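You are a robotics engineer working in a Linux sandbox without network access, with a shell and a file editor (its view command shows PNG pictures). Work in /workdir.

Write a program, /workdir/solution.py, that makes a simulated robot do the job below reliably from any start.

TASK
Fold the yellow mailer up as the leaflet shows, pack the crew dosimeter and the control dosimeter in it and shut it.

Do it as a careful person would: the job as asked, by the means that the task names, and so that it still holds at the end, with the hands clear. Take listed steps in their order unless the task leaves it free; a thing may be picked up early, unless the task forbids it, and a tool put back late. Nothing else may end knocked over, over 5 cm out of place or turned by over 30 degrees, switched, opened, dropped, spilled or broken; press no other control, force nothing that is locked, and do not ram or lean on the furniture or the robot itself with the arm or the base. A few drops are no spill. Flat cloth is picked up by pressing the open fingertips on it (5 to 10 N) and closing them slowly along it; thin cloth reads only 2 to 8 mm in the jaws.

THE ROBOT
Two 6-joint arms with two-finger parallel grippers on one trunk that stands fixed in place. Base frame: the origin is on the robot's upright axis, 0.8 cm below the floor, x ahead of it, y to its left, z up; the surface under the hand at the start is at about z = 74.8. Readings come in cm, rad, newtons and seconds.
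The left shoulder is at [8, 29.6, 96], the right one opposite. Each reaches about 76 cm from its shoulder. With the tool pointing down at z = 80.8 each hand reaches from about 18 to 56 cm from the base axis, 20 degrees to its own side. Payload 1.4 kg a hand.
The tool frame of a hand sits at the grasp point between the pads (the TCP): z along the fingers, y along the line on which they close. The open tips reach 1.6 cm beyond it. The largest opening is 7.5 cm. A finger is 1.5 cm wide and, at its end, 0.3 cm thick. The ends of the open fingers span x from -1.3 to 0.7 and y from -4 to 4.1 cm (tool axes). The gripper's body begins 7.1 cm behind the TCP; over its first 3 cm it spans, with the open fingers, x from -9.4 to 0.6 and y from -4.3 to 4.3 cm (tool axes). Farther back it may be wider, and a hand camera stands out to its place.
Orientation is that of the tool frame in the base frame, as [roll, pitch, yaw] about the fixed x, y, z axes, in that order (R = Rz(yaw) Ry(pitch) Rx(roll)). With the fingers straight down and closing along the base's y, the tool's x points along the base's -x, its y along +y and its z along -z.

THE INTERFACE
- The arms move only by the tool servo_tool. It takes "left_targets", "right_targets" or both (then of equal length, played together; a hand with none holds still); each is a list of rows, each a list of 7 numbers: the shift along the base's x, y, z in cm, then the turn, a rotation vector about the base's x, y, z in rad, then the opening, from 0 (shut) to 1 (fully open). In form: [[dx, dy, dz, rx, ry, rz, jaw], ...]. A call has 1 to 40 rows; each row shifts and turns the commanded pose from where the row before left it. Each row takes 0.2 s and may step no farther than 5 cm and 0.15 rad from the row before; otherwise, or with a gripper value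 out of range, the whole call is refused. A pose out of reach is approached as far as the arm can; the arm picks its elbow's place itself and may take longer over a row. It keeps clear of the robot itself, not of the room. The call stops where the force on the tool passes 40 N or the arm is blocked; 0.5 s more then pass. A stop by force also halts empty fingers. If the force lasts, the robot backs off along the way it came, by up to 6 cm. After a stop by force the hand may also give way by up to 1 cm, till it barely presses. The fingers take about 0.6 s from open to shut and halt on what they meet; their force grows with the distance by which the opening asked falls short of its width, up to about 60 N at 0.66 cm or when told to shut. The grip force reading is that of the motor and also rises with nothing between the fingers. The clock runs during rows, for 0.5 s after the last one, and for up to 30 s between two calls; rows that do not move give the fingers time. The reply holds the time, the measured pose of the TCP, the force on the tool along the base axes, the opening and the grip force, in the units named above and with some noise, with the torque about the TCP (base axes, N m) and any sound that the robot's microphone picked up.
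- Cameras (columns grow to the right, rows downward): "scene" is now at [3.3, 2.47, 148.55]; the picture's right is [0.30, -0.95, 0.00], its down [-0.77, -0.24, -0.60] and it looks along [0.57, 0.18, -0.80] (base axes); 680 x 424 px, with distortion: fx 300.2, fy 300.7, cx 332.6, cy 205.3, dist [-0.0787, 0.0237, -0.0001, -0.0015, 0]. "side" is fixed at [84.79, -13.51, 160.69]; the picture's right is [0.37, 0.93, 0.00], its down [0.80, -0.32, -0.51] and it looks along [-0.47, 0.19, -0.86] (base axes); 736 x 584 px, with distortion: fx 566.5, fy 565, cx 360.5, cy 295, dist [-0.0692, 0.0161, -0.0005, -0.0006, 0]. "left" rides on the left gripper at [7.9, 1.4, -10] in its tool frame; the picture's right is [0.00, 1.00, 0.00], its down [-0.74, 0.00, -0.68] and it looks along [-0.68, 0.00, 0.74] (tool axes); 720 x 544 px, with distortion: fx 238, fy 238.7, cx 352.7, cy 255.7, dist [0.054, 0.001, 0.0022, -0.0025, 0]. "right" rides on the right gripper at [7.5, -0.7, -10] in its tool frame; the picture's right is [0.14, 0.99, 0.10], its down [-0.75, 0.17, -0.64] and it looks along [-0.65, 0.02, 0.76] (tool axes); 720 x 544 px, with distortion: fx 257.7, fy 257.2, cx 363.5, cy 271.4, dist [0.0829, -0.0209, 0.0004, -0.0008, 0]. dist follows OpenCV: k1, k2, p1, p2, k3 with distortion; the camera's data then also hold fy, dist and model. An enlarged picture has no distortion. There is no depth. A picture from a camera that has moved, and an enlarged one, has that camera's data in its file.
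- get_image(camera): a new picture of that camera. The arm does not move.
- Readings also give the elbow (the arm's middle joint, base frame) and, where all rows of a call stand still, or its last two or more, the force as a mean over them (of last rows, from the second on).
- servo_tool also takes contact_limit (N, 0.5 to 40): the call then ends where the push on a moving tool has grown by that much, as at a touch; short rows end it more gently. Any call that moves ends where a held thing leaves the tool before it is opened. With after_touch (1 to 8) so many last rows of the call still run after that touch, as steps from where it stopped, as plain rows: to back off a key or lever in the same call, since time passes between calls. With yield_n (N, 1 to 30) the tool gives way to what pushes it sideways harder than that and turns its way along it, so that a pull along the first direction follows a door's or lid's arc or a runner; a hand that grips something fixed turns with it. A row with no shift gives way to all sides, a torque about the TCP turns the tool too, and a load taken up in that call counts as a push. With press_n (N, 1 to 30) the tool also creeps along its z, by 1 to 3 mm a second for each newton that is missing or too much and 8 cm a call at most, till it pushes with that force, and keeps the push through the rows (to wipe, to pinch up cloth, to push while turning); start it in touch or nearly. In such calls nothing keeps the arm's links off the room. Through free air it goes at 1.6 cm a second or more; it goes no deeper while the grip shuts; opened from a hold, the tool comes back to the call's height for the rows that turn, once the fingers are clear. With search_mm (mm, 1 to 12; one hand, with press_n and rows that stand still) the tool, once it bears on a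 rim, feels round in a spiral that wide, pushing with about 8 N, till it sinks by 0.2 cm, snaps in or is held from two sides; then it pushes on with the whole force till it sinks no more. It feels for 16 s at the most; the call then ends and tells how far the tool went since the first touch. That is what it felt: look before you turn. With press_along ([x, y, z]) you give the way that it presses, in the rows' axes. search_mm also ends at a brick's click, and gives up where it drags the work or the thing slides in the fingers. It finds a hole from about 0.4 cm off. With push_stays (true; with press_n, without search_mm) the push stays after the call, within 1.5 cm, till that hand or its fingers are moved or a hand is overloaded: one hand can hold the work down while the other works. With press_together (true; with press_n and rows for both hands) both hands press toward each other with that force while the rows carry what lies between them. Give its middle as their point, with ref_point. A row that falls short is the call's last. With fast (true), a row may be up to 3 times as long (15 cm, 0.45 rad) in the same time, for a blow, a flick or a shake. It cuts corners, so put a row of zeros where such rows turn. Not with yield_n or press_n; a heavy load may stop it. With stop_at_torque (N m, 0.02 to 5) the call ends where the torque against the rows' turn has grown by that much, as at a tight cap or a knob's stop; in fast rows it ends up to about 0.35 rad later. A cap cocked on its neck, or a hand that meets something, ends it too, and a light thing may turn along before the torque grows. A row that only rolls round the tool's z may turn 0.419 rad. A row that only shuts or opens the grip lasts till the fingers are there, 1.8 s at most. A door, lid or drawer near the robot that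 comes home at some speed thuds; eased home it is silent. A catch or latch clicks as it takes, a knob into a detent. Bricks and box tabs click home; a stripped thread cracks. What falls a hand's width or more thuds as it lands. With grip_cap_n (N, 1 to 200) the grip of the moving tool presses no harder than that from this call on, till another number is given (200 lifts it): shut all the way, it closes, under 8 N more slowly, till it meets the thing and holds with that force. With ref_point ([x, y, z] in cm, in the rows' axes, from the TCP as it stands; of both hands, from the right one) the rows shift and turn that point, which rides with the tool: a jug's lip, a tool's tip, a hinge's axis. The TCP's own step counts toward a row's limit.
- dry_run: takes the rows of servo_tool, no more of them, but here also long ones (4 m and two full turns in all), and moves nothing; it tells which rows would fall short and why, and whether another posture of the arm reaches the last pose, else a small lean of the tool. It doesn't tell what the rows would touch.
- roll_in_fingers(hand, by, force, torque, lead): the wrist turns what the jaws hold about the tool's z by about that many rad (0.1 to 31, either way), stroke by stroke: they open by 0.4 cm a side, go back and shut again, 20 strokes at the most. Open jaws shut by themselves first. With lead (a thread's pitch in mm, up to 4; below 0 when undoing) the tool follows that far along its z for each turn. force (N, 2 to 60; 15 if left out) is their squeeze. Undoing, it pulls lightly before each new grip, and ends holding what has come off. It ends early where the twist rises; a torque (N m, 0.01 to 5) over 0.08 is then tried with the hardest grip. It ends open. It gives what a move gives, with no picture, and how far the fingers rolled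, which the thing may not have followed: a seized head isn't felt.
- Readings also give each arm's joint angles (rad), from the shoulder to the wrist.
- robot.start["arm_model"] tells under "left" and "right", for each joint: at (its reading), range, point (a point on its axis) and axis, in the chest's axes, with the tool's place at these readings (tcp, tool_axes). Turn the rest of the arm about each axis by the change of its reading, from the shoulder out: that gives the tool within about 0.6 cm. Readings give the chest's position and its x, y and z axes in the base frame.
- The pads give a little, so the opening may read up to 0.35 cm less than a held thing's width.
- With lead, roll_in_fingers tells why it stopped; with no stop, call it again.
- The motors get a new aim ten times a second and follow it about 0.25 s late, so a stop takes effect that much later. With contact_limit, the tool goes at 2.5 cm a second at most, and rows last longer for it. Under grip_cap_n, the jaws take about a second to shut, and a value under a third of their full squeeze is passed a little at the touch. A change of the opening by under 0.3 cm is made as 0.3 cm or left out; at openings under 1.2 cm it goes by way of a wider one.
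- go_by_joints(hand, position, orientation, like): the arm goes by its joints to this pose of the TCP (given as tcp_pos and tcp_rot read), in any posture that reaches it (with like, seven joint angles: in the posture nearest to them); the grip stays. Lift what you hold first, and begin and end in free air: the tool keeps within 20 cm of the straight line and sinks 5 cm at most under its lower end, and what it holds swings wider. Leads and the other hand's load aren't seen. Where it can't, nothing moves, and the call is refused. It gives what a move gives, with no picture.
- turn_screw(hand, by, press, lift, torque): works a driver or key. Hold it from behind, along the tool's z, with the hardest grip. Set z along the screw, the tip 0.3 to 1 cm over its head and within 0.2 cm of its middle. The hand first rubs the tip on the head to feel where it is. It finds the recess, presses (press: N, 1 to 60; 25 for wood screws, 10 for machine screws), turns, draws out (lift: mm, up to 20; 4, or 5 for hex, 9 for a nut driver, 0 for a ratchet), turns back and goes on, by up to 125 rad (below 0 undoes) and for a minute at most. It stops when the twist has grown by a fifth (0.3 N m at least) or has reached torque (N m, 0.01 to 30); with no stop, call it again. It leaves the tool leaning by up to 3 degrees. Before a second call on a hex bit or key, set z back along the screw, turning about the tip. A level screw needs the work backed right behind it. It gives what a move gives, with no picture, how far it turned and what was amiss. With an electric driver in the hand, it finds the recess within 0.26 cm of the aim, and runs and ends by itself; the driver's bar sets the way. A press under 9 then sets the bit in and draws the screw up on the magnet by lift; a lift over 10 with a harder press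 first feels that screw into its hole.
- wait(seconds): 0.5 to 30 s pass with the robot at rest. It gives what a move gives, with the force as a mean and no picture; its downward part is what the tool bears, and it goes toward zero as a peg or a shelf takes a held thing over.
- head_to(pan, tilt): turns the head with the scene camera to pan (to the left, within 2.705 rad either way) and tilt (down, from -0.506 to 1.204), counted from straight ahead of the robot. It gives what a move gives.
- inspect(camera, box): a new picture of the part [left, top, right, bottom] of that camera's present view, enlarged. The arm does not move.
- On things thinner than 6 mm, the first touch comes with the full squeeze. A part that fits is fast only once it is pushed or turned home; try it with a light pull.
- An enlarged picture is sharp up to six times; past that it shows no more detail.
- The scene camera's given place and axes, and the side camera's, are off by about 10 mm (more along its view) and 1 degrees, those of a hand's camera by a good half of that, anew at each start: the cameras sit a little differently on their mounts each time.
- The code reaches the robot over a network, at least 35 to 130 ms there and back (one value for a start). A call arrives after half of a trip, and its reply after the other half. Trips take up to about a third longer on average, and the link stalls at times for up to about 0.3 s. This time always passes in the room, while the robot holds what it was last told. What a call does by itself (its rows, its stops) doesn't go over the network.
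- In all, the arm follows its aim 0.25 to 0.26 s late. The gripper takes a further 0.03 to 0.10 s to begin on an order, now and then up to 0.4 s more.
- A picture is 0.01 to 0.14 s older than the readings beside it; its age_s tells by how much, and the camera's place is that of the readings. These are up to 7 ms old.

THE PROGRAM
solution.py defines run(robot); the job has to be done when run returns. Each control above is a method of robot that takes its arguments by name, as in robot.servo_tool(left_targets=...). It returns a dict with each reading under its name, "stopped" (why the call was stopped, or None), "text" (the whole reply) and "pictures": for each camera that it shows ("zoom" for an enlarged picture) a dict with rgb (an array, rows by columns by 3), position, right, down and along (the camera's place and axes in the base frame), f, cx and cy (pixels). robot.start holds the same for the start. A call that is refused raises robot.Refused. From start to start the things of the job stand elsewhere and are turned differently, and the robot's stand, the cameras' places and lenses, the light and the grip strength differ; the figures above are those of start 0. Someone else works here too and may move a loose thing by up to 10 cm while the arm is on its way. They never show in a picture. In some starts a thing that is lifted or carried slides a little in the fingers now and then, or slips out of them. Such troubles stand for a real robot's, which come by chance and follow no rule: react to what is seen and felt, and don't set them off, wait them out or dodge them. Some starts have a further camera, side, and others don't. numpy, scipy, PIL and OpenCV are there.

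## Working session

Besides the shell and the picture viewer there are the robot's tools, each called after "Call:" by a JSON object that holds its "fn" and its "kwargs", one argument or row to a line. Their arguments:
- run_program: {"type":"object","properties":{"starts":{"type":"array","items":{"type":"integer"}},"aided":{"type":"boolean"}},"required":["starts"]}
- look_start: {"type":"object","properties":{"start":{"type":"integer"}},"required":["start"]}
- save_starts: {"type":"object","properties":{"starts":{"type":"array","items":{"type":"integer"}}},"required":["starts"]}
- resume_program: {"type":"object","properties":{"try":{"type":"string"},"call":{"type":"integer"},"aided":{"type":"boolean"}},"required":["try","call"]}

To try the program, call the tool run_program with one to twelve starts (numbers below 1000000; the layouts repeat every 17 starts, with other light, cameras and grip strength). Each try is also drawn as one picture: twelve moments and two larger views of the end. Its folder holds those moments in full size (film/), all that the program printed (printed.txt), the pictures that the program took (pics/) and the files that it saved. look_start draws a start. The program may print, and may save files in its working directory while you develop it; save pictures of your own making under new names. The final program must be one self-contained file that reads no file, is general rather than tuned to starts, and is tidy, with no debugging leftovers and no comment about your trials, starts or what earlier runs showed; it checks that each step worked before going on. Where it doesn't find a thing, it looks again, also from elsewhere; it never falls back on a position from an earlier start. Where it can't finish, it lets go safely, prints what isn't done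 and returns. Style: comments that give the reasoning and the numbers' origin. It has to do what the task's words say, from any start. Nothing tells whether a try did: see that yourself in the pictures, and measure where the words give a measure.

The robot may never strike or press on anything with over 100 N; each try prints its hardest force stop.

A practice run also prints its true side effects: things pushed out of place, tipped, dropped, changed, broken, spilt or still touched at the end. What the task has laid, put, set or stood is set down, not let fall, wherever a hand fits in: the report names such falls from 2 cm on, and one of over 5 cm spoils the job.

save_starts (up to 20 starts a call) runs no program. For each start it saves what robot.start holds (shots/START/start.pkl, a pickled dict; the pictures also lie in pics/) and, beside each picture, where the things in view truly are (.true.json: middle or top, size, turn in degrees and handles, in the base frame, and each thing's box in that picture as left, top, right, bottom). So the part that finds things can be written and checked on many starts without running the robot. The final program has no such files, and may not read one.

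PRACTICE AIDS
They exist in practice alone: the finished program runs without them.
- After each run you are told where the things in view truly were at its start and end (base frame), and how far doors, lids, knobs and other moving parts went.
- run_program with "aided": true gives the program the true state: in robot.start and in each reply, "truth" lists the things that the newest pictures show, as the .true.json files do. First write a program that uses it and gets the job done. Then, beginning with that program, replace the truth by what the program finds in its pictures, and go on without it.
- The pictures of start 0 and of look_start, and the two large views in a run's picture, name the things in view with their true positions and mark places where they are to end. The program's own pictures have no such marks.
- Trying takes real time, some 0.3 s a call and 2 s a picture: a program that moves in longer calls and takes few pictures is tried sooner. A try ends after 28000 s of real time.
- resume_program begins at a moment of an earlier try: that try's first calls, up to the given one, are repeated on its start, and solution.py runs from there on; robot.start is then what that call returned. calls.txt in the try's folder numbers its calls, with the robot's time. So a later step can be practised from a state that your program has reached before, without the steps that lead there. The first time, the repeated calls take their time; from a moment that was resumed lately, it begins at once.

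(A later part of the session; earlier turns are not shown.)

```bash
cd /workdir/dev && cat job2.py job3.py harness.py mk.py
```

```text
    # ------------------------------------------------------------ packing

    def grip_brick(self, s, frame, up=0, gap=0, place=(0, 0), lean=0):
        """The jaws on a dosimeter's long sides, pitched so that in the box they clear both front wall and lid."""
        return frame.at(s, (place[0], place[1] - 1.3, 0.7 + up), lean, 29, gap=gap)

    def beside(self, s, up):
        return self.grip_brick(s, self.frame(), up, place=(self.box['L'] / 2 + self.box['H'] + 7, 0))

    def approach(self, brick):
        """The best way to take a dosimeter: the room that it leaves (cm), the hand, and the frame along the dosimeter."""
        (L, W, H), s = self.sizes, RIGHT if brick.foot[1] < self.box['y'] else LEFT
        card = [self.frame().point(s, (L / 2 + u, v * W, 0))[:2] for u, v in ((0, -0.5), (0, 0), (0, 0.5), (H - 1.7, 0.5))]

        def room(frame):
            """The hand has to be in reach, ahead of the robot's beam, and clear of wall and wing on its way."""
            reach = 15 * min(leeway(s, self.grip_brick(s, frame, up)) for up in (0, 6)) - 1.2
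            hand = np.vstack(hand_shapes(self.grip_brick(s, frame, 0, 7.5)) + hand_shapes(self.beside(s, 0)))
            swept = cv2.convexHull(hand[:, :2].astype('f4'))
            return min(reach, brick.foot[0] - BEAM - 18, *(-cv2.pointPolygonTest(swept, tuple(p), True) for p in card))

        frame = max((Frame(*brick.foot, yaw) for yaw in (brick.yaw - 90, brick.yaw + 90) if sind(yaw) < 0.25), key=room)
        return room(frame), s, frame

    def better_place(self, brick):
        """The nearest place with room to take a dosimeter; but first, one from where the hand can pass the wing."""
        def outside(y):
            return (y - self.box['y']) * np.sign(brick.foot[1] - self.box['y']) - self.box['L'] / 2 - self.box['H']

        spots = PLAN[::5, ::5][((depth_in(self.table) > 4.5) & (outside(PLAN[..., 1]) > 11))[::5, ::5]]
        spots = sorted(spots, key=lambda spot: np.linalg.norm(spot - brick.foot[:2]))
        require(spots, 'there is no room beside the box')
        if outside(brick.foot[1]) < 9.5:
            return spots[0]
        return max(spots, key=lambda spot: min(self.approach(brick._replace(foot=np.r_[spot, brick.foot[2]]))[0], 3))

    def carry(self, name, brick):
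        """Lays a dosimeter in its half of the box; ends early where it has been moved or slips from the jaws."""
        rig, H, half = self.rig, self.box['H'], self.halves[name]
        _, s, frame = self.approach(brick)

        def loaded():
            return rig.aim[s].gap == 0 and 3.5 < rig.reading(s).gap < 6

        def inside(z, v=0, gap=0):
            return self.grip_brick(s, self.frame(), up + z, gap, (s * half * (width / 2 + 0.55), v), -7 * s * half)

        def set_down(path):
            rig.move({s: path}, speed=5)
            free = self.eased(s)._replace(gap=width + 0.9)
            rig.move({s: free}, hold=0.4)
            rig.move({s: moved(free, 2.5 * Z)}, speed=10)

        rig.move({s: self.grip_brick(s, frame, 6, 7.5)}, speed=15, hold=0.4)
        near = find_dosimeter(self.eyes.hand(s), name, self.table, self.box['z']) or brick
        if np.linalg.norm(near.foot - brick.foot) < 3 and abs(sind(near.yaw - brick.yaw)) < 0.2:
            frame.origin = near.foot
            rig.move({s: [self.grip_brick(s, frame, up, 7.5) for up in (3.5, 0)]}, speed=6)
            rig.move({s: self.grip_brick(s, frame)}, hold=1, grip_cap_n=20)
        width, up = rig.reading(s).gap, frame.place(s, rig.tip(s))[2] - 0.7
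        try:
            if loaded():  # low over the table, so that it would not fall far
                rig.move({s: [self.grip_brick(s, frame, 1.8), self.beside(s, 1.8)]}, speed=10, hold=0.2)
            if loaded():
                self.look(PLACE)
                rig.move({s: [self.beside(s, H + 2.8), inside(H + 2.8)]}, speed=10)
                if loaded():
                    set_down([inside(0.8), inside(0.45, 0.3)])
                rig.move({s: [inside(H, -2, 2), self.beside(s, H + 2)]}, speed=10)
        finally:
            if loaded():
                set_down([self.eased(s)._replace(pos=np.r_[rig.pose(s).pos[:2], self.beside(s, up + 0.3).pos[2]])])
        rig.move({s: self.lifted(s, 2) + [self.parked(s)]}, speed=15, hold=0.2)

    def packed(self, name):
        """Whether a quarter or more of the dosimeter's top, of some 40 square cm, shows over the box's floor."""
        box = self.look(dict(PLACE, lid=8, tuck=8))
        coloured = from_above(self.views[0], tint(self.views[0], name), box['z'] + THICK) > 0.04
        return (coloured & drawn([corners(box)['floor']])).sum() * CELL ** 2 > 10

    def pack(self, name):
        self.let_go()
        if not self.halves:
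            half = 1 if self.dosimeter('crew').foot[1] < self.dosimeter('control').foot[1] else -1
            self.halves = dict(crew=half, control=-half)
        for _ in range(7):
            if self.packed(name):
                return
            brick = self.dosimeter(name)
            if self.approach(brick)[0] > 1:
                self.carry(name, brick)
            else:
                self.shove(brick.foot, self.better_place(brick))
        raise Failed(f'the {name} dosimeter does not get into the box')

    # ------------------------------------------------------------ the lid

    @property
    def closed(self):
        """The lid's angle from upright."""
        return self.box['back'] + self.box['lid'] - 90

    def lid_frame(self, closed=0):
        """The frame that has the lid upright over the back wall, when it is in fact closed by that angle."""
        _, W, H = self.sizes
        frame = self.frame()
        frame.origin += H * cosd(self.box['back']) * frame.axes[:, 1]
        return frame.swung((0, W / 2, H), closed)

    def take_lid(self, s):
        """Comes down over the tuck flap and pinches the lid's upper edge, drawing it 10 degrees forward into reach."""
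        self.let_go()
        box = self.look(dict(PLACE, lid=8, tuck=5), dict(front=90, back=89))
        if abs(wrap(box['yaw'] + 90)) > 7 or np.hypot(box['x'] - self.home[0], box['y'] - self.home[1]) > 3:
            self.take_front(s)
            self.let_go()
            self.look(dict(PLACE, lid=8, tuck=5))
        L, W, H = self.sizes

        def at(up, opened):
            place = (L / 2 - 5.2 + 1.5 * up, W / 2 + opened * W * sind(10 - self.closed), H + W - 2 + up)
            return self.lid_frame(10).at(s, place, 48, 0, -90, 5 * opened)

        self.rig.move({s: [at(4, 1), at(0, 1)]})
        self.pinch(s, [at(0, opened) for opened in (0.7, 0.35, 0)], FULL_GRIP, 'lid')
        self.holder = s, 'lid'
        self.look(dict(PLACE, lid=5), dict(lid=11, tuck=0))

    def fold_wing(self, s):
        """Sweeps a fingertip round the wing's crease, as for the ears, while the other hand holds the lid."""
        self.take_lid(-s)
        rig, (L, W, H), frame = self.rig, self.sizes, self.lid_frame(self.closed)

        def at(a, r=H - 2.2, force=0):
            u, v = r * cosd(a) + 0.6 * sind(a), r * sind(a) - 0.4 * cosd(a)
            return frame.at(s, (L / 2 - 0.82 + u, W / 2 - v, H + 0.58 * W), 58, np.interp(a, (20, 150), (-5, 30)), -90,
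                            push=(-force * sind(a), -force * cosd(a), 0))

        self.expect([('wing', side) for side in SIDES], 92, range(0, 110, 15))
        rig.move({s: [at(-10, 11), at(-18, 7), at(-45, H - 1.4)]})
        rig.steer(s, [at(a, force=2 * (0 < a < 150)) for a in range(0, 145, 18)], speed=6)
        rig.move({s: at(168)}, speed=6)
        rig.wait(SET - 2)
        rig.move({s: [at(a) for a in (140, 115, 90)] + [at(35, 8), self.aside(s)]}, speed=10, hold=0.2)
        self.let_go()

    def fold_wings(self):
        """A wing that is 15 degrees short of square would land on its wall, so one that comes near that is folded again."""
        for least in 86, 86, 86, 83, 80:
            box = self.look(dict(PLACE, lid=8))
            s = min(RIGHT, LEFT, key=lambda s: box['wing', s])
            if box['wing', s] > least:
                return
            self.fold_wing(s)
        raise Failed('a wing does not stay folded')

    def fold_tuck(self, s):
        """Pinches the tuck flap and bends it past square. The wrist tips by 75 degrees; the lid leans back for more."""
        self.take_front(-s)
        rig, (L, W, H) = self.rig, self.sizes

        def at(closed, tipped, up=0, gap=0):
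            frame = self.lid_frame(closed).swung((0, W / 2, H + W - 0.2), tipped - closed)
            return frame.at(s, (L / 2 - 6.5 + up, W / 2, H + W + 1.1 + up), 32, 0, -90, gap)

        tipped = max(10, self.closed + self.box['tuck'])
        above = at(self.closed, tipped, 5, 5)
        rig.move({s: [moved(above, -8 * s * Y), above, at(self.closed, tipped, 0, 5)]})
        self.pinch(s, at(self.closed, tipped), FULL_GRIP, 'tuck flap')
        self.expect(['tuck'], 60, (0, 30, 60))
        rig.move({s: [at(-15, max(tipped, 25)), at(-40, 55), at(-42, 75)]}, speed=6, hold=2)
        # The lid is drawn forward again as far as the wrist allows, and let go about where both creases rest.
        closed = max((c for c in range(-15, 25, 5) if min(leeway(s, at(c, c + 48, up)) for up in (0, 4.5)) > 0.12),
                     default=-20)
        rig.move({s: [at(-20, 60), at(closed, closed + 48)]}, speed=6, hold=1)
        leaving = [at(closed - 12, closed + 44, up, gap) for up, gap in ((0, 0), (0, 4), (4.5, 4))]
        rig.move({s: leaving + [self.aside(s)]}, hold=0.2)
        box = self.look(dict(PLACE, lid=10), dict(back=89, lid=closed - 18))
        require(box['tuck'] > 45, 'the tuck flap does not stay folded')

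    def view_lid(self, s):
        """Measures the lid from the side, by a hand's camera: from above, a half open lid has a shut one's outline."""
        self.rig.move({s: self.frame().at(s, (self.box['L'] / 2 + 12, 0, 9), 50, 0, -90, 7.5)}, hold=0.4)
        for _ in range(2):  # the angles are tried anew once the place is known
            self.unsure.update(lid=range(-10, 91, 10), tuck=(30, 60, 90))
            self.look(PLACE, hand=s)

    def astride(self, s, closed, folded, push=(0, 0, 0), off=0.1):
        """The jaws astride the tuck flap's crease, one fingertip on the flap and the other on or over the lid."""
        _, W, H = self.sizes
        crease = (0, W / 2, H + 0.3) + (W - 0.2) * forward(closed)  # a leaning fingertip's corner hangs 0.3 lower
        on_flap = crease + 2.6 * forward(closed + folded) + off * forward(closed + folded - 90)
        _, v, z = crease - 3.2 * forward(closed) + off * forward(closed - 90) - on_flap
        frame, gap = self.lid_frame().swung(on_flap, max(-5, np.degrees(np.arctan2(z, v)))), min(np.hypot(v, z), 5.2)
        aim = reachable(s, [frame.at(s, on_flap + gap / 2 * Y, lean, 0, -90, gap) for lean in range(36, 67, 6)])
        return aim._replace(push=self.frame().axes @ push)

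    def lower_lid(self, s):
        """One finger lowers the lid while the other steers the tuck flap in behind the front wall."""
        rig, (_, W, H) = self.rig, self.sizes

        def clearing(by):
            """How far the lid is closed when the flap, hanging straight down, clears the front wall by that much."""
            return np.degrees(np.arccos((H - 0.55 + by) / (W - 0.2)))

        def stop(behind, out=0, up=0, push=0):
            """The other hand's fingertip behind the back wall, to take the push on the flap."""
            place = (out - 0.5, W / 2 + 0.4 + behind, H - 1.6 + up)
            return self.lid_frame().at(-s, place, 42, 0, -90, push=-push * Y)

        start = self.astride(s, self.closed, self.box['tuck'], off=2)
        rig.move({s: [moved(start, Z - 12 * s * Y), start]})
        for closed, folded in zip(np.linspace(self.closed, clearing(3), 4), (62, 70, 76, 80)):
            rig.move({s: self.astride(s, closed, folded, -Z)}, speed=6)
            require(np.linalg.norm(rig.lag(s)) < 1.8, 'the lid catches on something')
        rig.move({-s: [stop(3, 14, 3), stop(3), stop(1.5)]})
        rig.move({-s: stop(0)}, speed=4)
        marks = (2.3, 150), (1.6, 168), (1, 184), (0, 186), (-0.7, 186), (-1.3, 184)
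        steering = [self.astride(s, clearing(by), tipped - clearing(by), (0, 2.5, -1.5)) for by, tipped in marks]
        trim = rig.steer(s, steering, speed=4, others={-s: stop(0, push=2.5)})
        for by, folded in (-1.5, 60), (-2, 30), (-3, 15):  # the flap's finger swings out over the front wall
            rig.move({s: moved(self.astride(s, clearing(by), folded, -2 * Z), trim / 2), -s: stop(0.3)}, speed=4)
        rig.move({s: self.astride(s, 90, 0, -6 * Z)}, speed=3)
        rig.wait(SET + 3)
        rig.move({s: self.lifted(s, 4) + [self.aside(s)], -s: [stop(2), stop(2, 2, 4), self.aside(-s)]}, speed=6)
        self.box.update(lid=90, tuck=90)

    def shut_lid(self, s):
        self.let_go()
        self.view_lid(-s)
        if self.closed < SHUT:
            self.lower_lid(s)
            self.view_lid(-s)
        require(self.closed >= SHUT, 'the lid does not stay shut')

    def leave(self):
        """Shutting draws the box toward the robot, so near the table's edge it is slid back."""
        self.rig.move({s: [self.aside(s), self.parked(s)] for s in SIDES})
        for _ in range(3):
            box = self.look(PLACE)
            room = min(x - self.free(y)[0] for x, y, _ in corners(box)['floor'])
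            if room > 1:
                return
            self.shove(self.frame().origin, (box['x'] + 3 - room, box['y']), box['H'] + 0.2)
        raise Failed('the box is at the edge of the table')

# The steps, in the leaflet's order.
STEPS = [('find the mailer', Job.survey),
         ('make room', Job.make_room),
         ('slide the blank within reach', Job.slide),
         ('fold the front and back walls', Job.fold_walls),
         ('turn the mailer round', Job.turn_round),
         ('fold the right ears', Job.fold_ears, RIGHT),
         ('fold the left ears', Job.fold_ears, LEFT),
         ('raise the left wall', Job.raise_side, LEFT),
         ('lock the left wall', Job.roll_side, LEFT),
         ('raise the right wall', Job.raise_side, RIGHT),
         ('lock the right wall', Job.roll_side, RIGHT),
         ('pack the crew dosimeter', Job.pack, 'crew'),
         ('pack the control dosimeter', Job.pack, 'control'),
         ('fold the wings', Job.fold_wings),
         ('fold the tuck flap', Job.fold_tuck, RIGHT),
         ('shut the lid', Job.shut_lid, RIGHT),
         ('leave the box safe on the table', Job.leave)]
TRIES = 3


def run(robot):
    job = Job(robot)
    for i, (_, step, *arguments) in enumerate(STEPS):
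        for _ in range(TRIES):
            try:
                step(job, *arguments)
                break
            except (Failed, robot.Refused) as trouble:
                print(f'Letting go: {trouble}.')
                job.stand_back()
        else:
            print('Not done: ' + ', '.join(what for what, *_ in STEPS[i:]) + '.')
            return
    print('The mailer is folded, packed and shut.')

# ================================================================ development harness
import sys, time, pickle, json, base64, zlib, traceback
np.set_printoptions(precision=1, suppress=True, linewidth=200)
SH={'front wall':'F','back wall':'B','lid':'lid','tuck flap':'tuck'}
KEY={'F':'front','B':'back','lid':'lid','tuck':'tuck'}
for _s,_a in HAND.items():
    for _n,_k,_m in (('front ear','fe','front ear'),('back ear','be','back ear'),('outer wall','O','outer'),('wall top','T','top'),('inner wall','I','inner'),('lid wing','W','wing')):
        SH[_a+' '+_n]=_a[0]+_k; KEY[_a[0]+_k]=(_m,_s)
TRUTH={}; HIST=[]; LOOKS=[]
def say(*a):
    with open('log.txt','a') as f: print(*a,file=f)
def vec(v,n=1): return '['+' '.join(f'{x:.{n}f}' for x in v)+']'
def angs(r):
    T={t['name'].replace('yellow mailer ',''):t for t in r.get('truth',[])}; m=T.get('yellow mailer')
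    return (f"{vec(m['centre'])} {m['yaw']:.0f}/{m['tilt']} " if m else '')+' '.join(f"{SH[n]}={T[n]['now']:.0f}" for n in SH if n in T and abs(T[n]['now'])>1.5)
def boxtext(b): return f"{vec([b[k] for k in 'xyz'])} {b['yaw']:.0f}/{b.get('tilt',0):.0f} "+' '.join(f"{k}={b[n]:.0f}" for k,n in KEY.items() if abs(b.get(n,0))>1.5)
class Spy:
    def __init__(s,robot): s.r=robot; s.Refused=robot.Refused; s.start=robot.start if 'left_tcp_pos' in robot.start else robot.wait(seconds=.5); s.t=s.start['t']; s.last=s.start
    def __getattr__(s,name):
        def call(**kw):
            r=getattr(s.r,name)(**kw); s.t=r.get('t',s.t); s.last=r
            for t in r.get('truth',[]): TRUTH[t['name'].replace('yellow mailer ','')]=t
            return r
        return call
def caller():
    f=sys._getframe(2); return f'{f.f_code.co_name}:{f.f_lineno-f.f_code.co_firstlineno}'
_move=Rig.move
def move(self,paths,*a,**kw):
    tag=caller(); ends={s:p if isinstance(p,Aim) else p[-1] for s,p in paths.items()}
    for s,p in paths.items():
        m=min(leeway(s,x) for x in ([p] if isinstance(p,Aim) else p))
        if m<.05: say('   IK!',tag,s,round(m,2))
    try: _move(self,paths,*a,**kw)
    finally:
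        r=self.reply; out=f"{r['t']:.0f} {tag}"
        for s,e in ends.items(): out+=f" {HAND[s][0]} e{vec(self.pose(s).pos-e.pos)} F{vec(self.force(s),0)}"+(f" g{self.reading(s).gap}" if self.reading(s).gap>.05 else '')
        known=('t:','left_','right_','left joints','right joints','chest','head pan')
        say(out,*[l.replace("out of reach, approached as far as the arm can","OOR")[:200] for l in r['text'].split('\n') if not l.startswith(known)],'::',angs(r))
        HIST.append(dict(tag=tag,t=r['t'],aim=dict(self.aim),pose={s:self.pose(s) for s in SIDES},truth=r.get('truth')))
Rig.move=move
_look=Job.look
def look(self,*a,**kw):
    tag=caller()
    before=dict(self.box)
    try: return _look(self,*a,**kw)
    finally:
        LOOKS.append(dict(tag=tag,a=a,kw=kw,before=before,after=dict(self.box),truth=dict(TRUTH),
            views=[{k:(cv2.imencode('.png',v)[1] if k in('rgb','hidden') else v) for k,v in vars(w).items() if k!='yellow'} for w in self.views]))
        pickle.dump(LOOKS,open('looks.pkl','wb'))
        say('   LOOK',tag,vec(self.views[0].support(self.box,2.5),0),boxtext(self.box),'  TRUE',angs(self.robot.last))
Job.look=look
def plain(x):
    if isinstance(x,(Aim,Brick)): return (type(x).__name__,*x)
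    if isinstance(x,dict): return {k:plain(v) for k,v in x.items()}
    if isinstance(x,list): return [plain(v) for v in x]
    return x
def fancy(x):
    if isinstance(x,tuple) and len(x) and isinstance(x[0],str) and x[0] in('Aim','Brick'): return globals()[x[0]](*x[1:])
    if isinstance(x,dict): return {k:fancy(v) for k,v in x.items()}
    return x
def parts(job): return dict(job=job,rig=job.rig,eyes=job.eyes)
def checkpoint(job,i):
    job.rig.wait(.5)
    st={n:plain({k:v for k,v in vars(o).items() if k not in('robot','rig','eyes','views')}) for n,o in parts(job).items()}
    if st['eyes']['whole']: st['eyes']['whole']['rgb']=np.zeros_like(st['eyes']['whole']['rgb'])
    CHECK[i]=(job.robot.t,st); pickle.dump(CHECK,open('check.pkl','wb')); pickle.dump(plain(HIST),open('hist.pkl','wb'))
NTRY=3; CHECK={}; RESUME=None; SIDE={}
def snap(job,size=22):
    r=job.robot
    if 'x' not in job.box: return
    if 'c' not in SIDE:
        try: SIDE['c']=View(r.get_image(camera='side')['pictures']['side'])
        except r.Refused: SIDE['c']=None
    p=job.frame().origin+6*Z; v=SIDE['c']
    if v is None: job.eyes.scene(p,size); return
    m=v.project(p)[0][0]; h=size*v.focal/np.linalg.norm(p-v.pos)*[1,.8]
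    r.inspect(camera='side',box=np.r_[np.maximum(m-h,0),np.minimum(m+h,v.size)].astype(int).tolist())
def run(robot):
    job=Job(Spy(robot))
    if RESUME:
        for n,o in parts(job).items(): vars(o).update(fancy(pickle.loads(zlib.decompress(base64.b64decode(RESUME[min(RESUME,key=lambda t:abs(t-job.robot.t))])))[n]))
    notes=[]
    try:
        for what,fn,*args in STEPS[FIRST:LAST]:
            step=fn.__name__+''.join(map(str,args))
            checkpoint(job,step); say('==',step); t0=time.process_time()
            for k in range(NTRY):
                try: fn(job,*args); break
                except Failed as e:
                    say('RETRY',e); notes.append(f'{step}: {e}'); snap(job); job.stand_back()
                    if k==NTRY-1: raise
            say('   cpu',round(time.process_time()-t0,1),'box',boxtext(job.box))
            snap(job)
        checkpoint(job,'end'); print('DONE',angs(job.rig.reply),notes)
    except Failed as e: print('FAILED',angs(job.rig.reply),notes); say('FAILED',e); snap(job)
    except Exception: print(traceback.format_exc()[-700:])
    pickle.dump(plain(HIST),open('hist.pkl','wb')); json.dump(TRUTH,open('truth.json','w'))
#!/usr/bin/env python3
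"""mk.py [-r RUN] first..last"""
import sys,pickle,glob,py_compile,base64,zlib,os
sys.path.insert(0,'/workdir/dev')
from lib import STEPS
D='/workdir/dev/'; a=sys.argv[1:]; run=None
if a[0]=='-r': run=a[1]; a=a[2:]
ALL=[f.__name__+''.join(map(str,x)) for _,f,*x in STEPS]
i,j=[[k for k,s in enumerate(ALL) if s.startswith(n)][0] if n else None for n in a[0].split('..')]
extra=f'\nFIRST,LAST={i},{None if j is None else j+1}\n'
if run:
    R={}
    for r in run.split(','):
        d=glob.glob(f'/workdir/runs/{r}')[0]; C=pickle.load(open(d+'/check.pkl','rb')); t,st=C.get(ALL[i]) or C[a[1]]
        L=[l.split() for l in open(d+'/calls.txt').read().strip().split('\n') if 'wait' in l]
        call=min(L,key=lambda l:abs(float(l[1])-t)); print(os.path.basename(d),'call',call[0],call[1],t)
        R[t]=base64.b64encode(zlib.compress(pickle.dumps(st)))
    extra+='RESUME='+repr(R)+'\n'
files=['core.py','see.py','eyes.py']+sorted(os.path.basename(f) for f in glob.glob(D+'job[0-8].py'))+['harness.py']
open('/workdir/solution.py','w').write('\n'.join(open(D+f).read() for f in files)+extra)
py_compile.compile('/workdir/solution.py',doraise=True)
```

```bash
cd /workdir/dev && cat eyes.py; sed -n 1,250p job0.py
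```

```text
def hand_shapes(aim):
    """Convex lumps of points that hold a hand's two fingers, its palm, its motor and its camera."""
    finger = (.7, 1.7, .3), (-.6, 1.7, .3), (.7, -1, .8), (.7, -6, 2.7), (-9, -6, 2.7)  # x, z and the thickness there
    lumps = [[(x, side * (aim.gap / 2 + y), z) for x, z, thick in finger for y in (0, thick)] for side in SIDES]
    lumps += [list(product((-10, -5, .8), (-5, 0, 5), (-5.5, -9))), list(product((-8.5, -1), (-3, 3), (-9, -20))),
              list(product((-2, 10.5), (-2, 2), (-10, -13.5)))]
    return [aim.pos + np.array(lump) @ aim.rot.T for lump in lumps]


def link_shapes(s, q):
    """The same for an arm's links."""
    places, cube = arm_at(s, q)[3], np.array(list(product((-4, 4), repeat=3)))
    return [np.r_[a + cube, b + cube] for a, b in zip(places[1:4], places[2:])]


def relative(state, pos, axes):
    """A camera's place and axes in the mailer's frame."""
    R = rot(Z, state['yaw'])
    return R.T @ (pos - [state[k] for k in 'xyz']), axes @ R


class Eyes:
    """Takes pictures whose cameras' places are corrected, and learns these corrections and the joints' offsets."""

    def __init__(self, rig):
        self.rig, self.robot = rig, rig.robot
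        self.mounts = {s: np.zeros(6) for s in SIDES}
        self.head, self.whole = np.zeros(6), None
        self.palettes = {}  # by hand, and under None the head's
        self.trusted = False

    def finish(self, view, own=None):
        for s in SIDES:
            shapes = hand_shapes(self.rig.pose(s)) + link_shapes(s, self.rig.joints(s))
            view.hide(shapes[:3] if s == own else shapes)
        view.palette = self.palettes.get(own)
        return view

    def learn_colours(self, views, state, own=None):
        table, card = [], []
        for view in views:
            inside = view.silhouette(state)
            card.append(view.rgb[inside])
            table.append(view.rgb[cv2.dilate(inside.astype(np.uint8), np.ones((61, 61))) > inside + view.hidden])
        self.palettes[own] = [np.median(np.vstack(pixels), axis=0).astype('f4') for pixels in (table, card)]

    def scene(self, point=None, radius=0):
        """The head camera's whole picture, or an enlarged one of what lies within radius of a point."""
        if point is None:
            picture = self.whole = self.robot.get_image(camera='scene')['pictures']['scene']
        else:
            whole = View(self.whole)
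            middle = np.clip(whole.project(point, self.head)[0][0], 0, whole.size)
            half = radius * whole.focal / np.linalg.norm(point - whole.pos)
            box = np.r_[np.maximum(middle - half, 0), np.minimum(middle + half, whole.size)]
            picture = self.robot.inspect(camera='scene', box=box.astype(int).tolist())['pictures']['zoom']
        view = View(picture)
        view.pos, view.axes = view.shifted(self.head)
        view.hide([np.array(list(product((5, BEAM), (-30, 30), [BEAM_TOP])))])
        if self.trusted:
            view.doubt = (0.1, 0.05)
        return self.finish(view)

    def hand(self, s):
        view, read = View(self.robot.get_image(camera=HAND[s])['pictures'][HAND[s]]), self.rig.reading(s)
        view.arm = s, self.rig.joints(s) - self.rig.offsets[s], read.rot.T @ (view.pos - read.pos), view.axes @ read.rot
        view.pos, view.axes = self.camera(view.arm, self.rig.offsets[s], self.mounts[s])
        view.doubt = (0.2, 0.4) if self.trusted else (2, 3)
        return self.finish(view, s)

    @staticmethod
    def camera(arm, offsets, mount):
        s, q, place, axes = arm
        pos, R = arm_at(s, q + offsets)[:2]
        return pos + R @ (place + mount[:3]), axes @ (R @ turn(np.radians(mount[3:]))).T

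    @staticmethod
    def resect(view, state):
        """Puts a view's camera where it truly stood over the flat blank; tells whether the picture shows that clearly."""
        start, tries = (view.pos, view.axes), []
        for nod in (0, 0), (5, 0), (-5, 0), (0, 5), (0, -5), (7, 7), (7, -7), (-7, 7), (-7, -7):
            view.pos, view.axes = view.shifted(np.r_[0, 0, 0, nod @ view.axes[:2]])
            for reaches in (30, 22, 14), (8, 4, 2):
                view.pos, view.axes = view.shifted(fit([view], state, {}, reaches)[1][0])
            hits, seen = view.support(state)
            tries.append((hits, seen, view.pos, view.axes))
            view.pos, view.axes = start
            if hits > max(60, 0.75 * seen):
                break
        hits, seen, view.pos, view.axes = max(tries, key=lambda t: t[0])
        return hits > max(60, 0.55 * seen)

    def calibrate(self, state, views):
        """Finds the joints' offsets, the cameras' mounts, and the blank's true place and sizes, that together explain
        where the cameras stood over the blank. The first of the views is the head's."""
        state, shifts = fit(views, state, dict(L=0.3, W=0.3, H=0.2), (3, 2))
        resections = [relative(state, *view.shifted(shift)) for view, shift in zip(views, shifts)]
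        # What to expect of each unknown: the blank's x, y, z, yaw and scale, then each arm's offsets and mount.
        sigma = np.r_[3, 3, 2, 3, 0.03, np.tile(np.r_[np.radians([1, 1.5, 1.5, 2, 1.5, 1]), [0.6] * 6], 2)]

        def unpack(x):
            x = x * sigma
            R = rot(Z, state['yaw'] + x[3])
            return x, dict(zip(SIDES, x[5:].reshape(2, 2, 6))), lambda pos, axes: (
                x[:3] + [state[k] for k in 'xyz'] + (1 + x[4]) * R @ pos, axes @ R.T)

        def head(placed):
            (pos, axes), (true_pos, true_axes) = views[0].given, placed(*resections[0])
            return np.r_[true_pos - pos, np.degrees(rotvec(true_axes.T @ axes))]

        def misses(x):
            _, arms, placed = unpack(x)
            rows = [x, head(placed) / 1.5]
            for view, resection in zip(views[1:], resections[1:]):
                (pos, axes), (true_pos, true_axes) = self.camera(view.arm, *arms[view.arm[0]]), placed(*resection)
                # Compared 15 cm ahead of the lens, where the fingertips are; the joints' play leaves 0.17 cm and 0.3 degrees.
                rows += [(pos + 15 * axes[2] - true_pos - 15 * true_axes[2]) / 0.17, np.degrees(rotvec(axes.T @ true_axes)) / 0.3]
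            return np.concatenate(rows)

        x, arms, placed = unpack(least_squares(misses, np.zeros(len(sigma)), loss='soft_l1', f_scale=2.5, xtol=1e-4).x)
        for s in SIDES:
            self.rig.offsets[s], self.mounts[s] = arms[s]
        self.head, self.trusted = head(placed), True
        return {**state, **{k: state[k] + d for k, d in zip(('x', 'y', 'z', 'yaw'), x)}, **{k: state[k] * (1 + x[4]) for k in 'LWH'}}


# ---------------------------------------------------------------- the job

TABLE = 74.5  # a first guess at the table's height, from the robot's description
CARD = 0.06  # the jaws read 0.1 or more on the card, and 0 when squeezed shut on nothing
SET = 12  # seconds for which a bend is held: the crease then keeps about 0.6 of it, so square takes 150 degrees
SHUT = 84  # the lid's least angle when it is shut, as far as the cameras can tell
# How much the entries of the mailer's state may change between two looks, and what is added once its walls stand.
PLACE = dict(x=1.5, y=1.5, yaw=5)
STANDING = dict(PLACE, front=3, back=6, lid=8, tuck=8)


class Frame:
    """Places (u, v, z) from a point on the table: u toward the side s, v away from the robot, z up."""

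    def __init__(self, x, y, z, yaw=-90):
        self.origin, self.axes = np.array([x, y, z], float), rot(Z, yaw)

    def point(self, s, place):
        return self.origin + self.axes @ (np.array([s, 1, 1]) * place)

    def place(self, s, point):
        return (point - self.origin) @ self.axes * [s, 1, 1]

    def swung(self, pivot, degrees):
        """This frame with its z tipped toward the robot, about a crease that runs along u through the pivot."""
        frame = Frame(*self.origin)
        frame.axes = self.axes @ rot(X, degrees)
        frame.origin += (self.axes - frame.axes) @ pivot
        return frame

    def at(self, s, place, lean=0, pitch=0, spin=0, gap=0, finger=0, push=(0, 0, 0)):
        """The aim that has hand s's fingertips at a place; with finger +1 the inner one, with -1 the outer one.

        At no angles the fingers point down and close along u, the camera on the robot's side. lean tips the hand's
        body outward and pitch toward the robot; spin turns it about the fingers, at -90 with the camera outward.
        The steps choose these angles to keep the fingers' 10 cm wide roots and the camera clear of standing card,
        of the other hand and of the robot's beam, within the wrist's range.
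        """
        R = self.axes @ rot(Y, s * lean) @ rot(X, pitch) @ np.c_[-Y, -X, -Z] @ rot(Z, s * spin)
        pos = self.point(s, place) - TIP * R[:, 2] - s * finger * gap / 2 * R[:, 1]
        return Aim(pos, R, gap, self.point(s, push) - self.origin)


def outward(angle):
    """The way along a flap that is raised by that angle about a crease along v."""
    return np.array([cosd(angle), 0, sind(angle)])


def forward(angle):
    """The way along a flap that is tipped by that angle from upright toward the robot."""
    return np.array([0, -sind(angle), cosd(angle)])


def polar(u, v, r, angle, behind=0):
    """The place r out on a flap that is hinged at u and raised by that angle, or so far behind its outer face."""
    return (u, v, 0.1) + r * outward(angle) + behind * np.array([sind(angle), 0, max(-cosd(angle), 0)])


class Job:
    """The steps of the job. Each ends by checking its result, and can be begun again where it has failed."""

    def __init__(self, robot):
        self.robot, self.rig = robot, Rig(robot)
        self.eyes = Eyes(self.rig)
        sizes = dict(L=17.2, W=11.9, H=5.2)  # a mailer of middling size, till this one is measured
        self.box = {**sizes, **dict.fromkeys(blank(**sizes), 0), 'tilt': 0, 'z': TABLE}
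        self.unsure = {}  # the flaps that have been worked on since the last look, with the angles that they may have
        self.views = []  # the pictures of the last look
        self.table = None  # the free table, on the map
        self.lane = self.lid_side = None  # where the flat blank is to lie, and at which hand its lid points there
        self.home = None  # where the mailer is to stand after that
        self.holder = None  # the hand that holds the mailer, and by which part
        self.heard = {}  # for each side, how many clicks there had been before it was rolled
        self.halves = None  # the half of the box for each dosimeter

    @property
    def sizes(self):
        return self.box['L'], self.box['W'], self.box['H']

    def frame(self, turned=0):
        return Frame(self.box['x'], self.box['y'], self.box['z'] - 0.1, self.box['yaw'] + turned)

    def parked(self, s):
        """Out of the head camera's view of the table."""
        return Frame(24, 0, 0).at(s, (48, 0, 94))

    def aside(self, s):
        """Out of the head camera's view of the mailer."""
        return Frame(32, 0, self.box['z']).at(s, (36, 0, 14), 15)

    def eased(self, s):
        """The aim at which a hand that pushes stays where it is and pushes no more."""
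        return self.rig.aim[s]._replace(pos=self.rig.pose(s).pos, push=0 * Z)

    def lifted(self, s, by):
        return [self.eased(s), moved(self.eased(s), by * Z)]

    def bear(self, aims, force):
        """Lowers the hands from these aims till each presses with most of that force; gives the shift each needed."""
        shifts = dict.fromkeys(aims, 0 * Z)
        for _ in range(5):
            pressing = {s: moved(aim, shifts[s])._replace(push=-force * Z) for s, aim in aims.items()}
            self.rig.move(pressing, speed=4, hold=0.4)
            light = [s for s in aims if self.rig.force(s)[2] < 0.7 * force]
            if not light:
                return shifts
            shifts.update({s: shifts[s] - 0.3 * Z for s in light})
        raise Failed('a fingertip finds nothing to press on')

    def pin(self, s, frame, u, force, lean, over):
        """Holds the flat card down with a fingertip, hard enough for the friction to beat the other hand's push."""
        self.rig.move({s: [frame.at(s, (u, 0, z), lean) for z in (over, 1.3)]})
        self.bear({s: frame.at(s, (u, 0, 0.4), lean)}, force)

    def pinch(self, s, path, force, part):
        self.rig.move({s: path}, speed=8, hold=1, grip_cap_n=force)
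        require(self.holds(s), f'the {part} is not in the jaws')

    def holds(self, s):
        return CARD < self.rig.reading(s).gap < 1

    def withdraw(self, s):
        """Opens a hand and draws it back along its fingers, though not toward the other arm."""
        free = self.eased(s)._replace(gap=max(4, self.rig.reading(s).gap))
        way = 0.12 * Z - free.rot[:, 2]
        way[1] *= s * way[1] < 0
        back = reachable(s, [moved(free, by * way) for by in (8, 6, 4, 0)])
        self.rig.move({s: [self.eased(s), free, back, self.aside(s)]})
        self.rig.settle(s)

    def let_go(self):
        if self.holder:
            self.withdraw(self.holder[0])
        self.holder = None

    def stand_back(self):
        """Takes both hands off the work, the one that holds it last."""
        for s in sorted(SIDES, key=lambda s: s in (self.holder or ())):
            for _ in range(3):
                with suppress(Failed, self.robot.Refused):
                    self.withdraw(s)
                    break
        self.holder = None

    def expect(self, flaps, angle, otherwise):
        """Notes the angle that these flaps are about to get, and those that the next look is to try as well."""
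        self.box = {**self.box, **dict.fromkeys(flaps, angle)}
        self.unsure.update(dict.fromkeys(flaps, otherwise))

    def look(self, doubts, expected=(), hand=None):
        """Measures the entries of the mailer's state that doubts names, starting from what is expected of them.

        A hand's camera may help the head's.
        """
        state, doubts = {**self.box, **dict(expected)}, {**dict.fromkeys(self.unsure, 10), **doubts}
        for wide in False, True:
            if wide:  # it is not where it should be
                state = find_mailer(self.eyes.scene(), state, doubts, state['yaw'] + np.arange(-60, 61, 6))
            points = np.vstack([*corners(state).values(), *corners({**state, **dict.fromkeys(self.unsure, 0)}).values()])
            middle = (points.min(0) + points.max(0)) / 2
            self.views = [self.eyes.scene(middle, np.linalg.norm(points - middle, axis=1).max() + 4)]
            self.views += [self.eyes.hand(hand)] if hand else []
            guesses = [{**state, **dict(zip(self.unsure, angles))} for angles in product(*self.unsure.values())]
            guess = max(guesses, key=lambda g: sum(view.overlap(g) for view in self.views)
                        - sum(abs(g[name] - state[name]) for name in self.unsure))
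            fits = [fit(self.views, guess, doubts, reaches)[0] for reaches in ((24, 16, 10, 6, 3), (8, 5, 3))]
            hits, seen, found = max(((*self.views[0].support(f, 2.5), f) for f in fits), key=lambda f: f[0] / (f[1] + 20))
            if hits > max(25, 0.55 * seen):
                self.box, self.unsure = found, {}
                return found
        raise Failed('the mailer does not look as it should')

    # ------------------------------------------------------------ getting ready

    def survey(self):
        """Finds the blank and the table, and uses the blank's outline to calibrate the arms and the cameras."""
        rig, eyes, doubts = self.rig, self.eyes, dict(PLACE, L=1.5, W=1, H=0.5)

        def lies_there():
            view = eyes.scene(middle, 30)
            view.pos, view.axes = view.shifted(shift)
            hits, seen = view.support(box)
            return hits > max(150, 0.7 * seen)

        rig.move({s: self.parked(s) for s in SIDES}, speed=22)
        for pan in 0, 0.05, 0.3, -0.3:
            self.robot.head_to(pan=pan, tilt=1.05)
            rig.wait(0.5)
            whole = eyes.scene()
            whole.doubt = (0.01, 0.01)
            box = find_mailer(whole, self.box, doubts, range(-180, 180, 6))
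            middle = corners(box)['back'].mean(0)
            zoom = eyes.scene(middle, 30)
            box, (shift,) = fit([zoom], box, doubts, (10, 6, 3, 2))
            if lies_there():
                sightings = [self.sight(s, box) for s in SIDES]
                if lies_there() and min(map(len, sightings)) >= 4:
                    break
        else:
            raise Failed('the flat mailer is not made out')
        zoom.pos, zoom.axes = zoom.shifted(shift)
        eyes.learn_colours([zoom], box)
        for s, views in zip(SIDES, sightings):
            eyes.learn_colours(views, box, s)
        self.box = eyes.calibrate(box, sum(sightings, [zoom]))
        self.table = find_table(eyes.scene(), self.box) & (abs(PLAN[..., 1] - middle[1]) < 56)

    def sight(self, s, box):
        """Pictures of the blank from a hand's camera, in postures like those that the work will use."""
        over, sightings = Frame(np.clip(box['x'], 36, 40), -s * np.clip(-s * box['y'], 0, 8), TABLE), []
        for place, angles in (((6, -2, 14), (0, 0, 0)), ((14, -4, 12), (45, 0, 0)), ((12, 0, 8), (36, 0, -90)),
                              ((4, 3, 14), (25, -12, -90)), ((4, 0, 10), (25, 35, -90)), ((-4, -4, 8), (0, 0, -45)),
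                              ((5, 0, 7), (-20, 10, 0)), ((8, 0, 6), (0, 30, 0)), ((8, 0, 8), (48, 28, 30))):
            self.rig.move({s: over.at(s, place, *angles)}, speed=20, hold=0.4)
            view = self.eyes.hand(s)
            if self.eyes.resect(view, box):
                sightings.append(view)
        self.rig.move({s: self.parked(s)}, speed=22, hold=0.4)
        return sightings

    def free(self, *ys):
        """From which x to which the table is free at all of these y: from its front edge to the leaflet."""
        lines = self.table[:, [cell((0, y))[1] for y in ys]]
        return CELL * lines.argmax(0).max(), PLAN[-1, 0, 0] - CELL * lines[::-1].argmax(0).max()

    def dosimeter(self, name):
        """Finds a dosimeter on the table; if need be with the arms elsewhere, since they may hide it."""
        def find(view):
            return find_dosimeter(view, name, self.table, self.box['z'])

        for stance in None, self.parked, self.aside:
            if stance:
                self.rig.move({s: stance(s) for s in SIDES}, speed=20, hold=0.4)
            brick = find(self.eyes.scene())
            brick = brick and find(self.eyes.scene(brick.foot, 13))
            for s in SIDES if stance else ():
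                brick = brick or find(self.eyes.hand(s))
            if brick:
                return brick
        raise Failed(f'the {name} dosimeter is not seen')

    def shove(self, start, goal, height=THICK):
        """Slides a thing over the table with a fingertip on its top, leaning the hand as far as the reach needs."""
        s = RIGHT if start[1] + goal[1] < 0 else LEFT
        way = np.array([*goal, start[2]]) - start

        def at(share, z, push=0 * Z):
            foot = start + share * way
            back = shoulder(s) - foot
```

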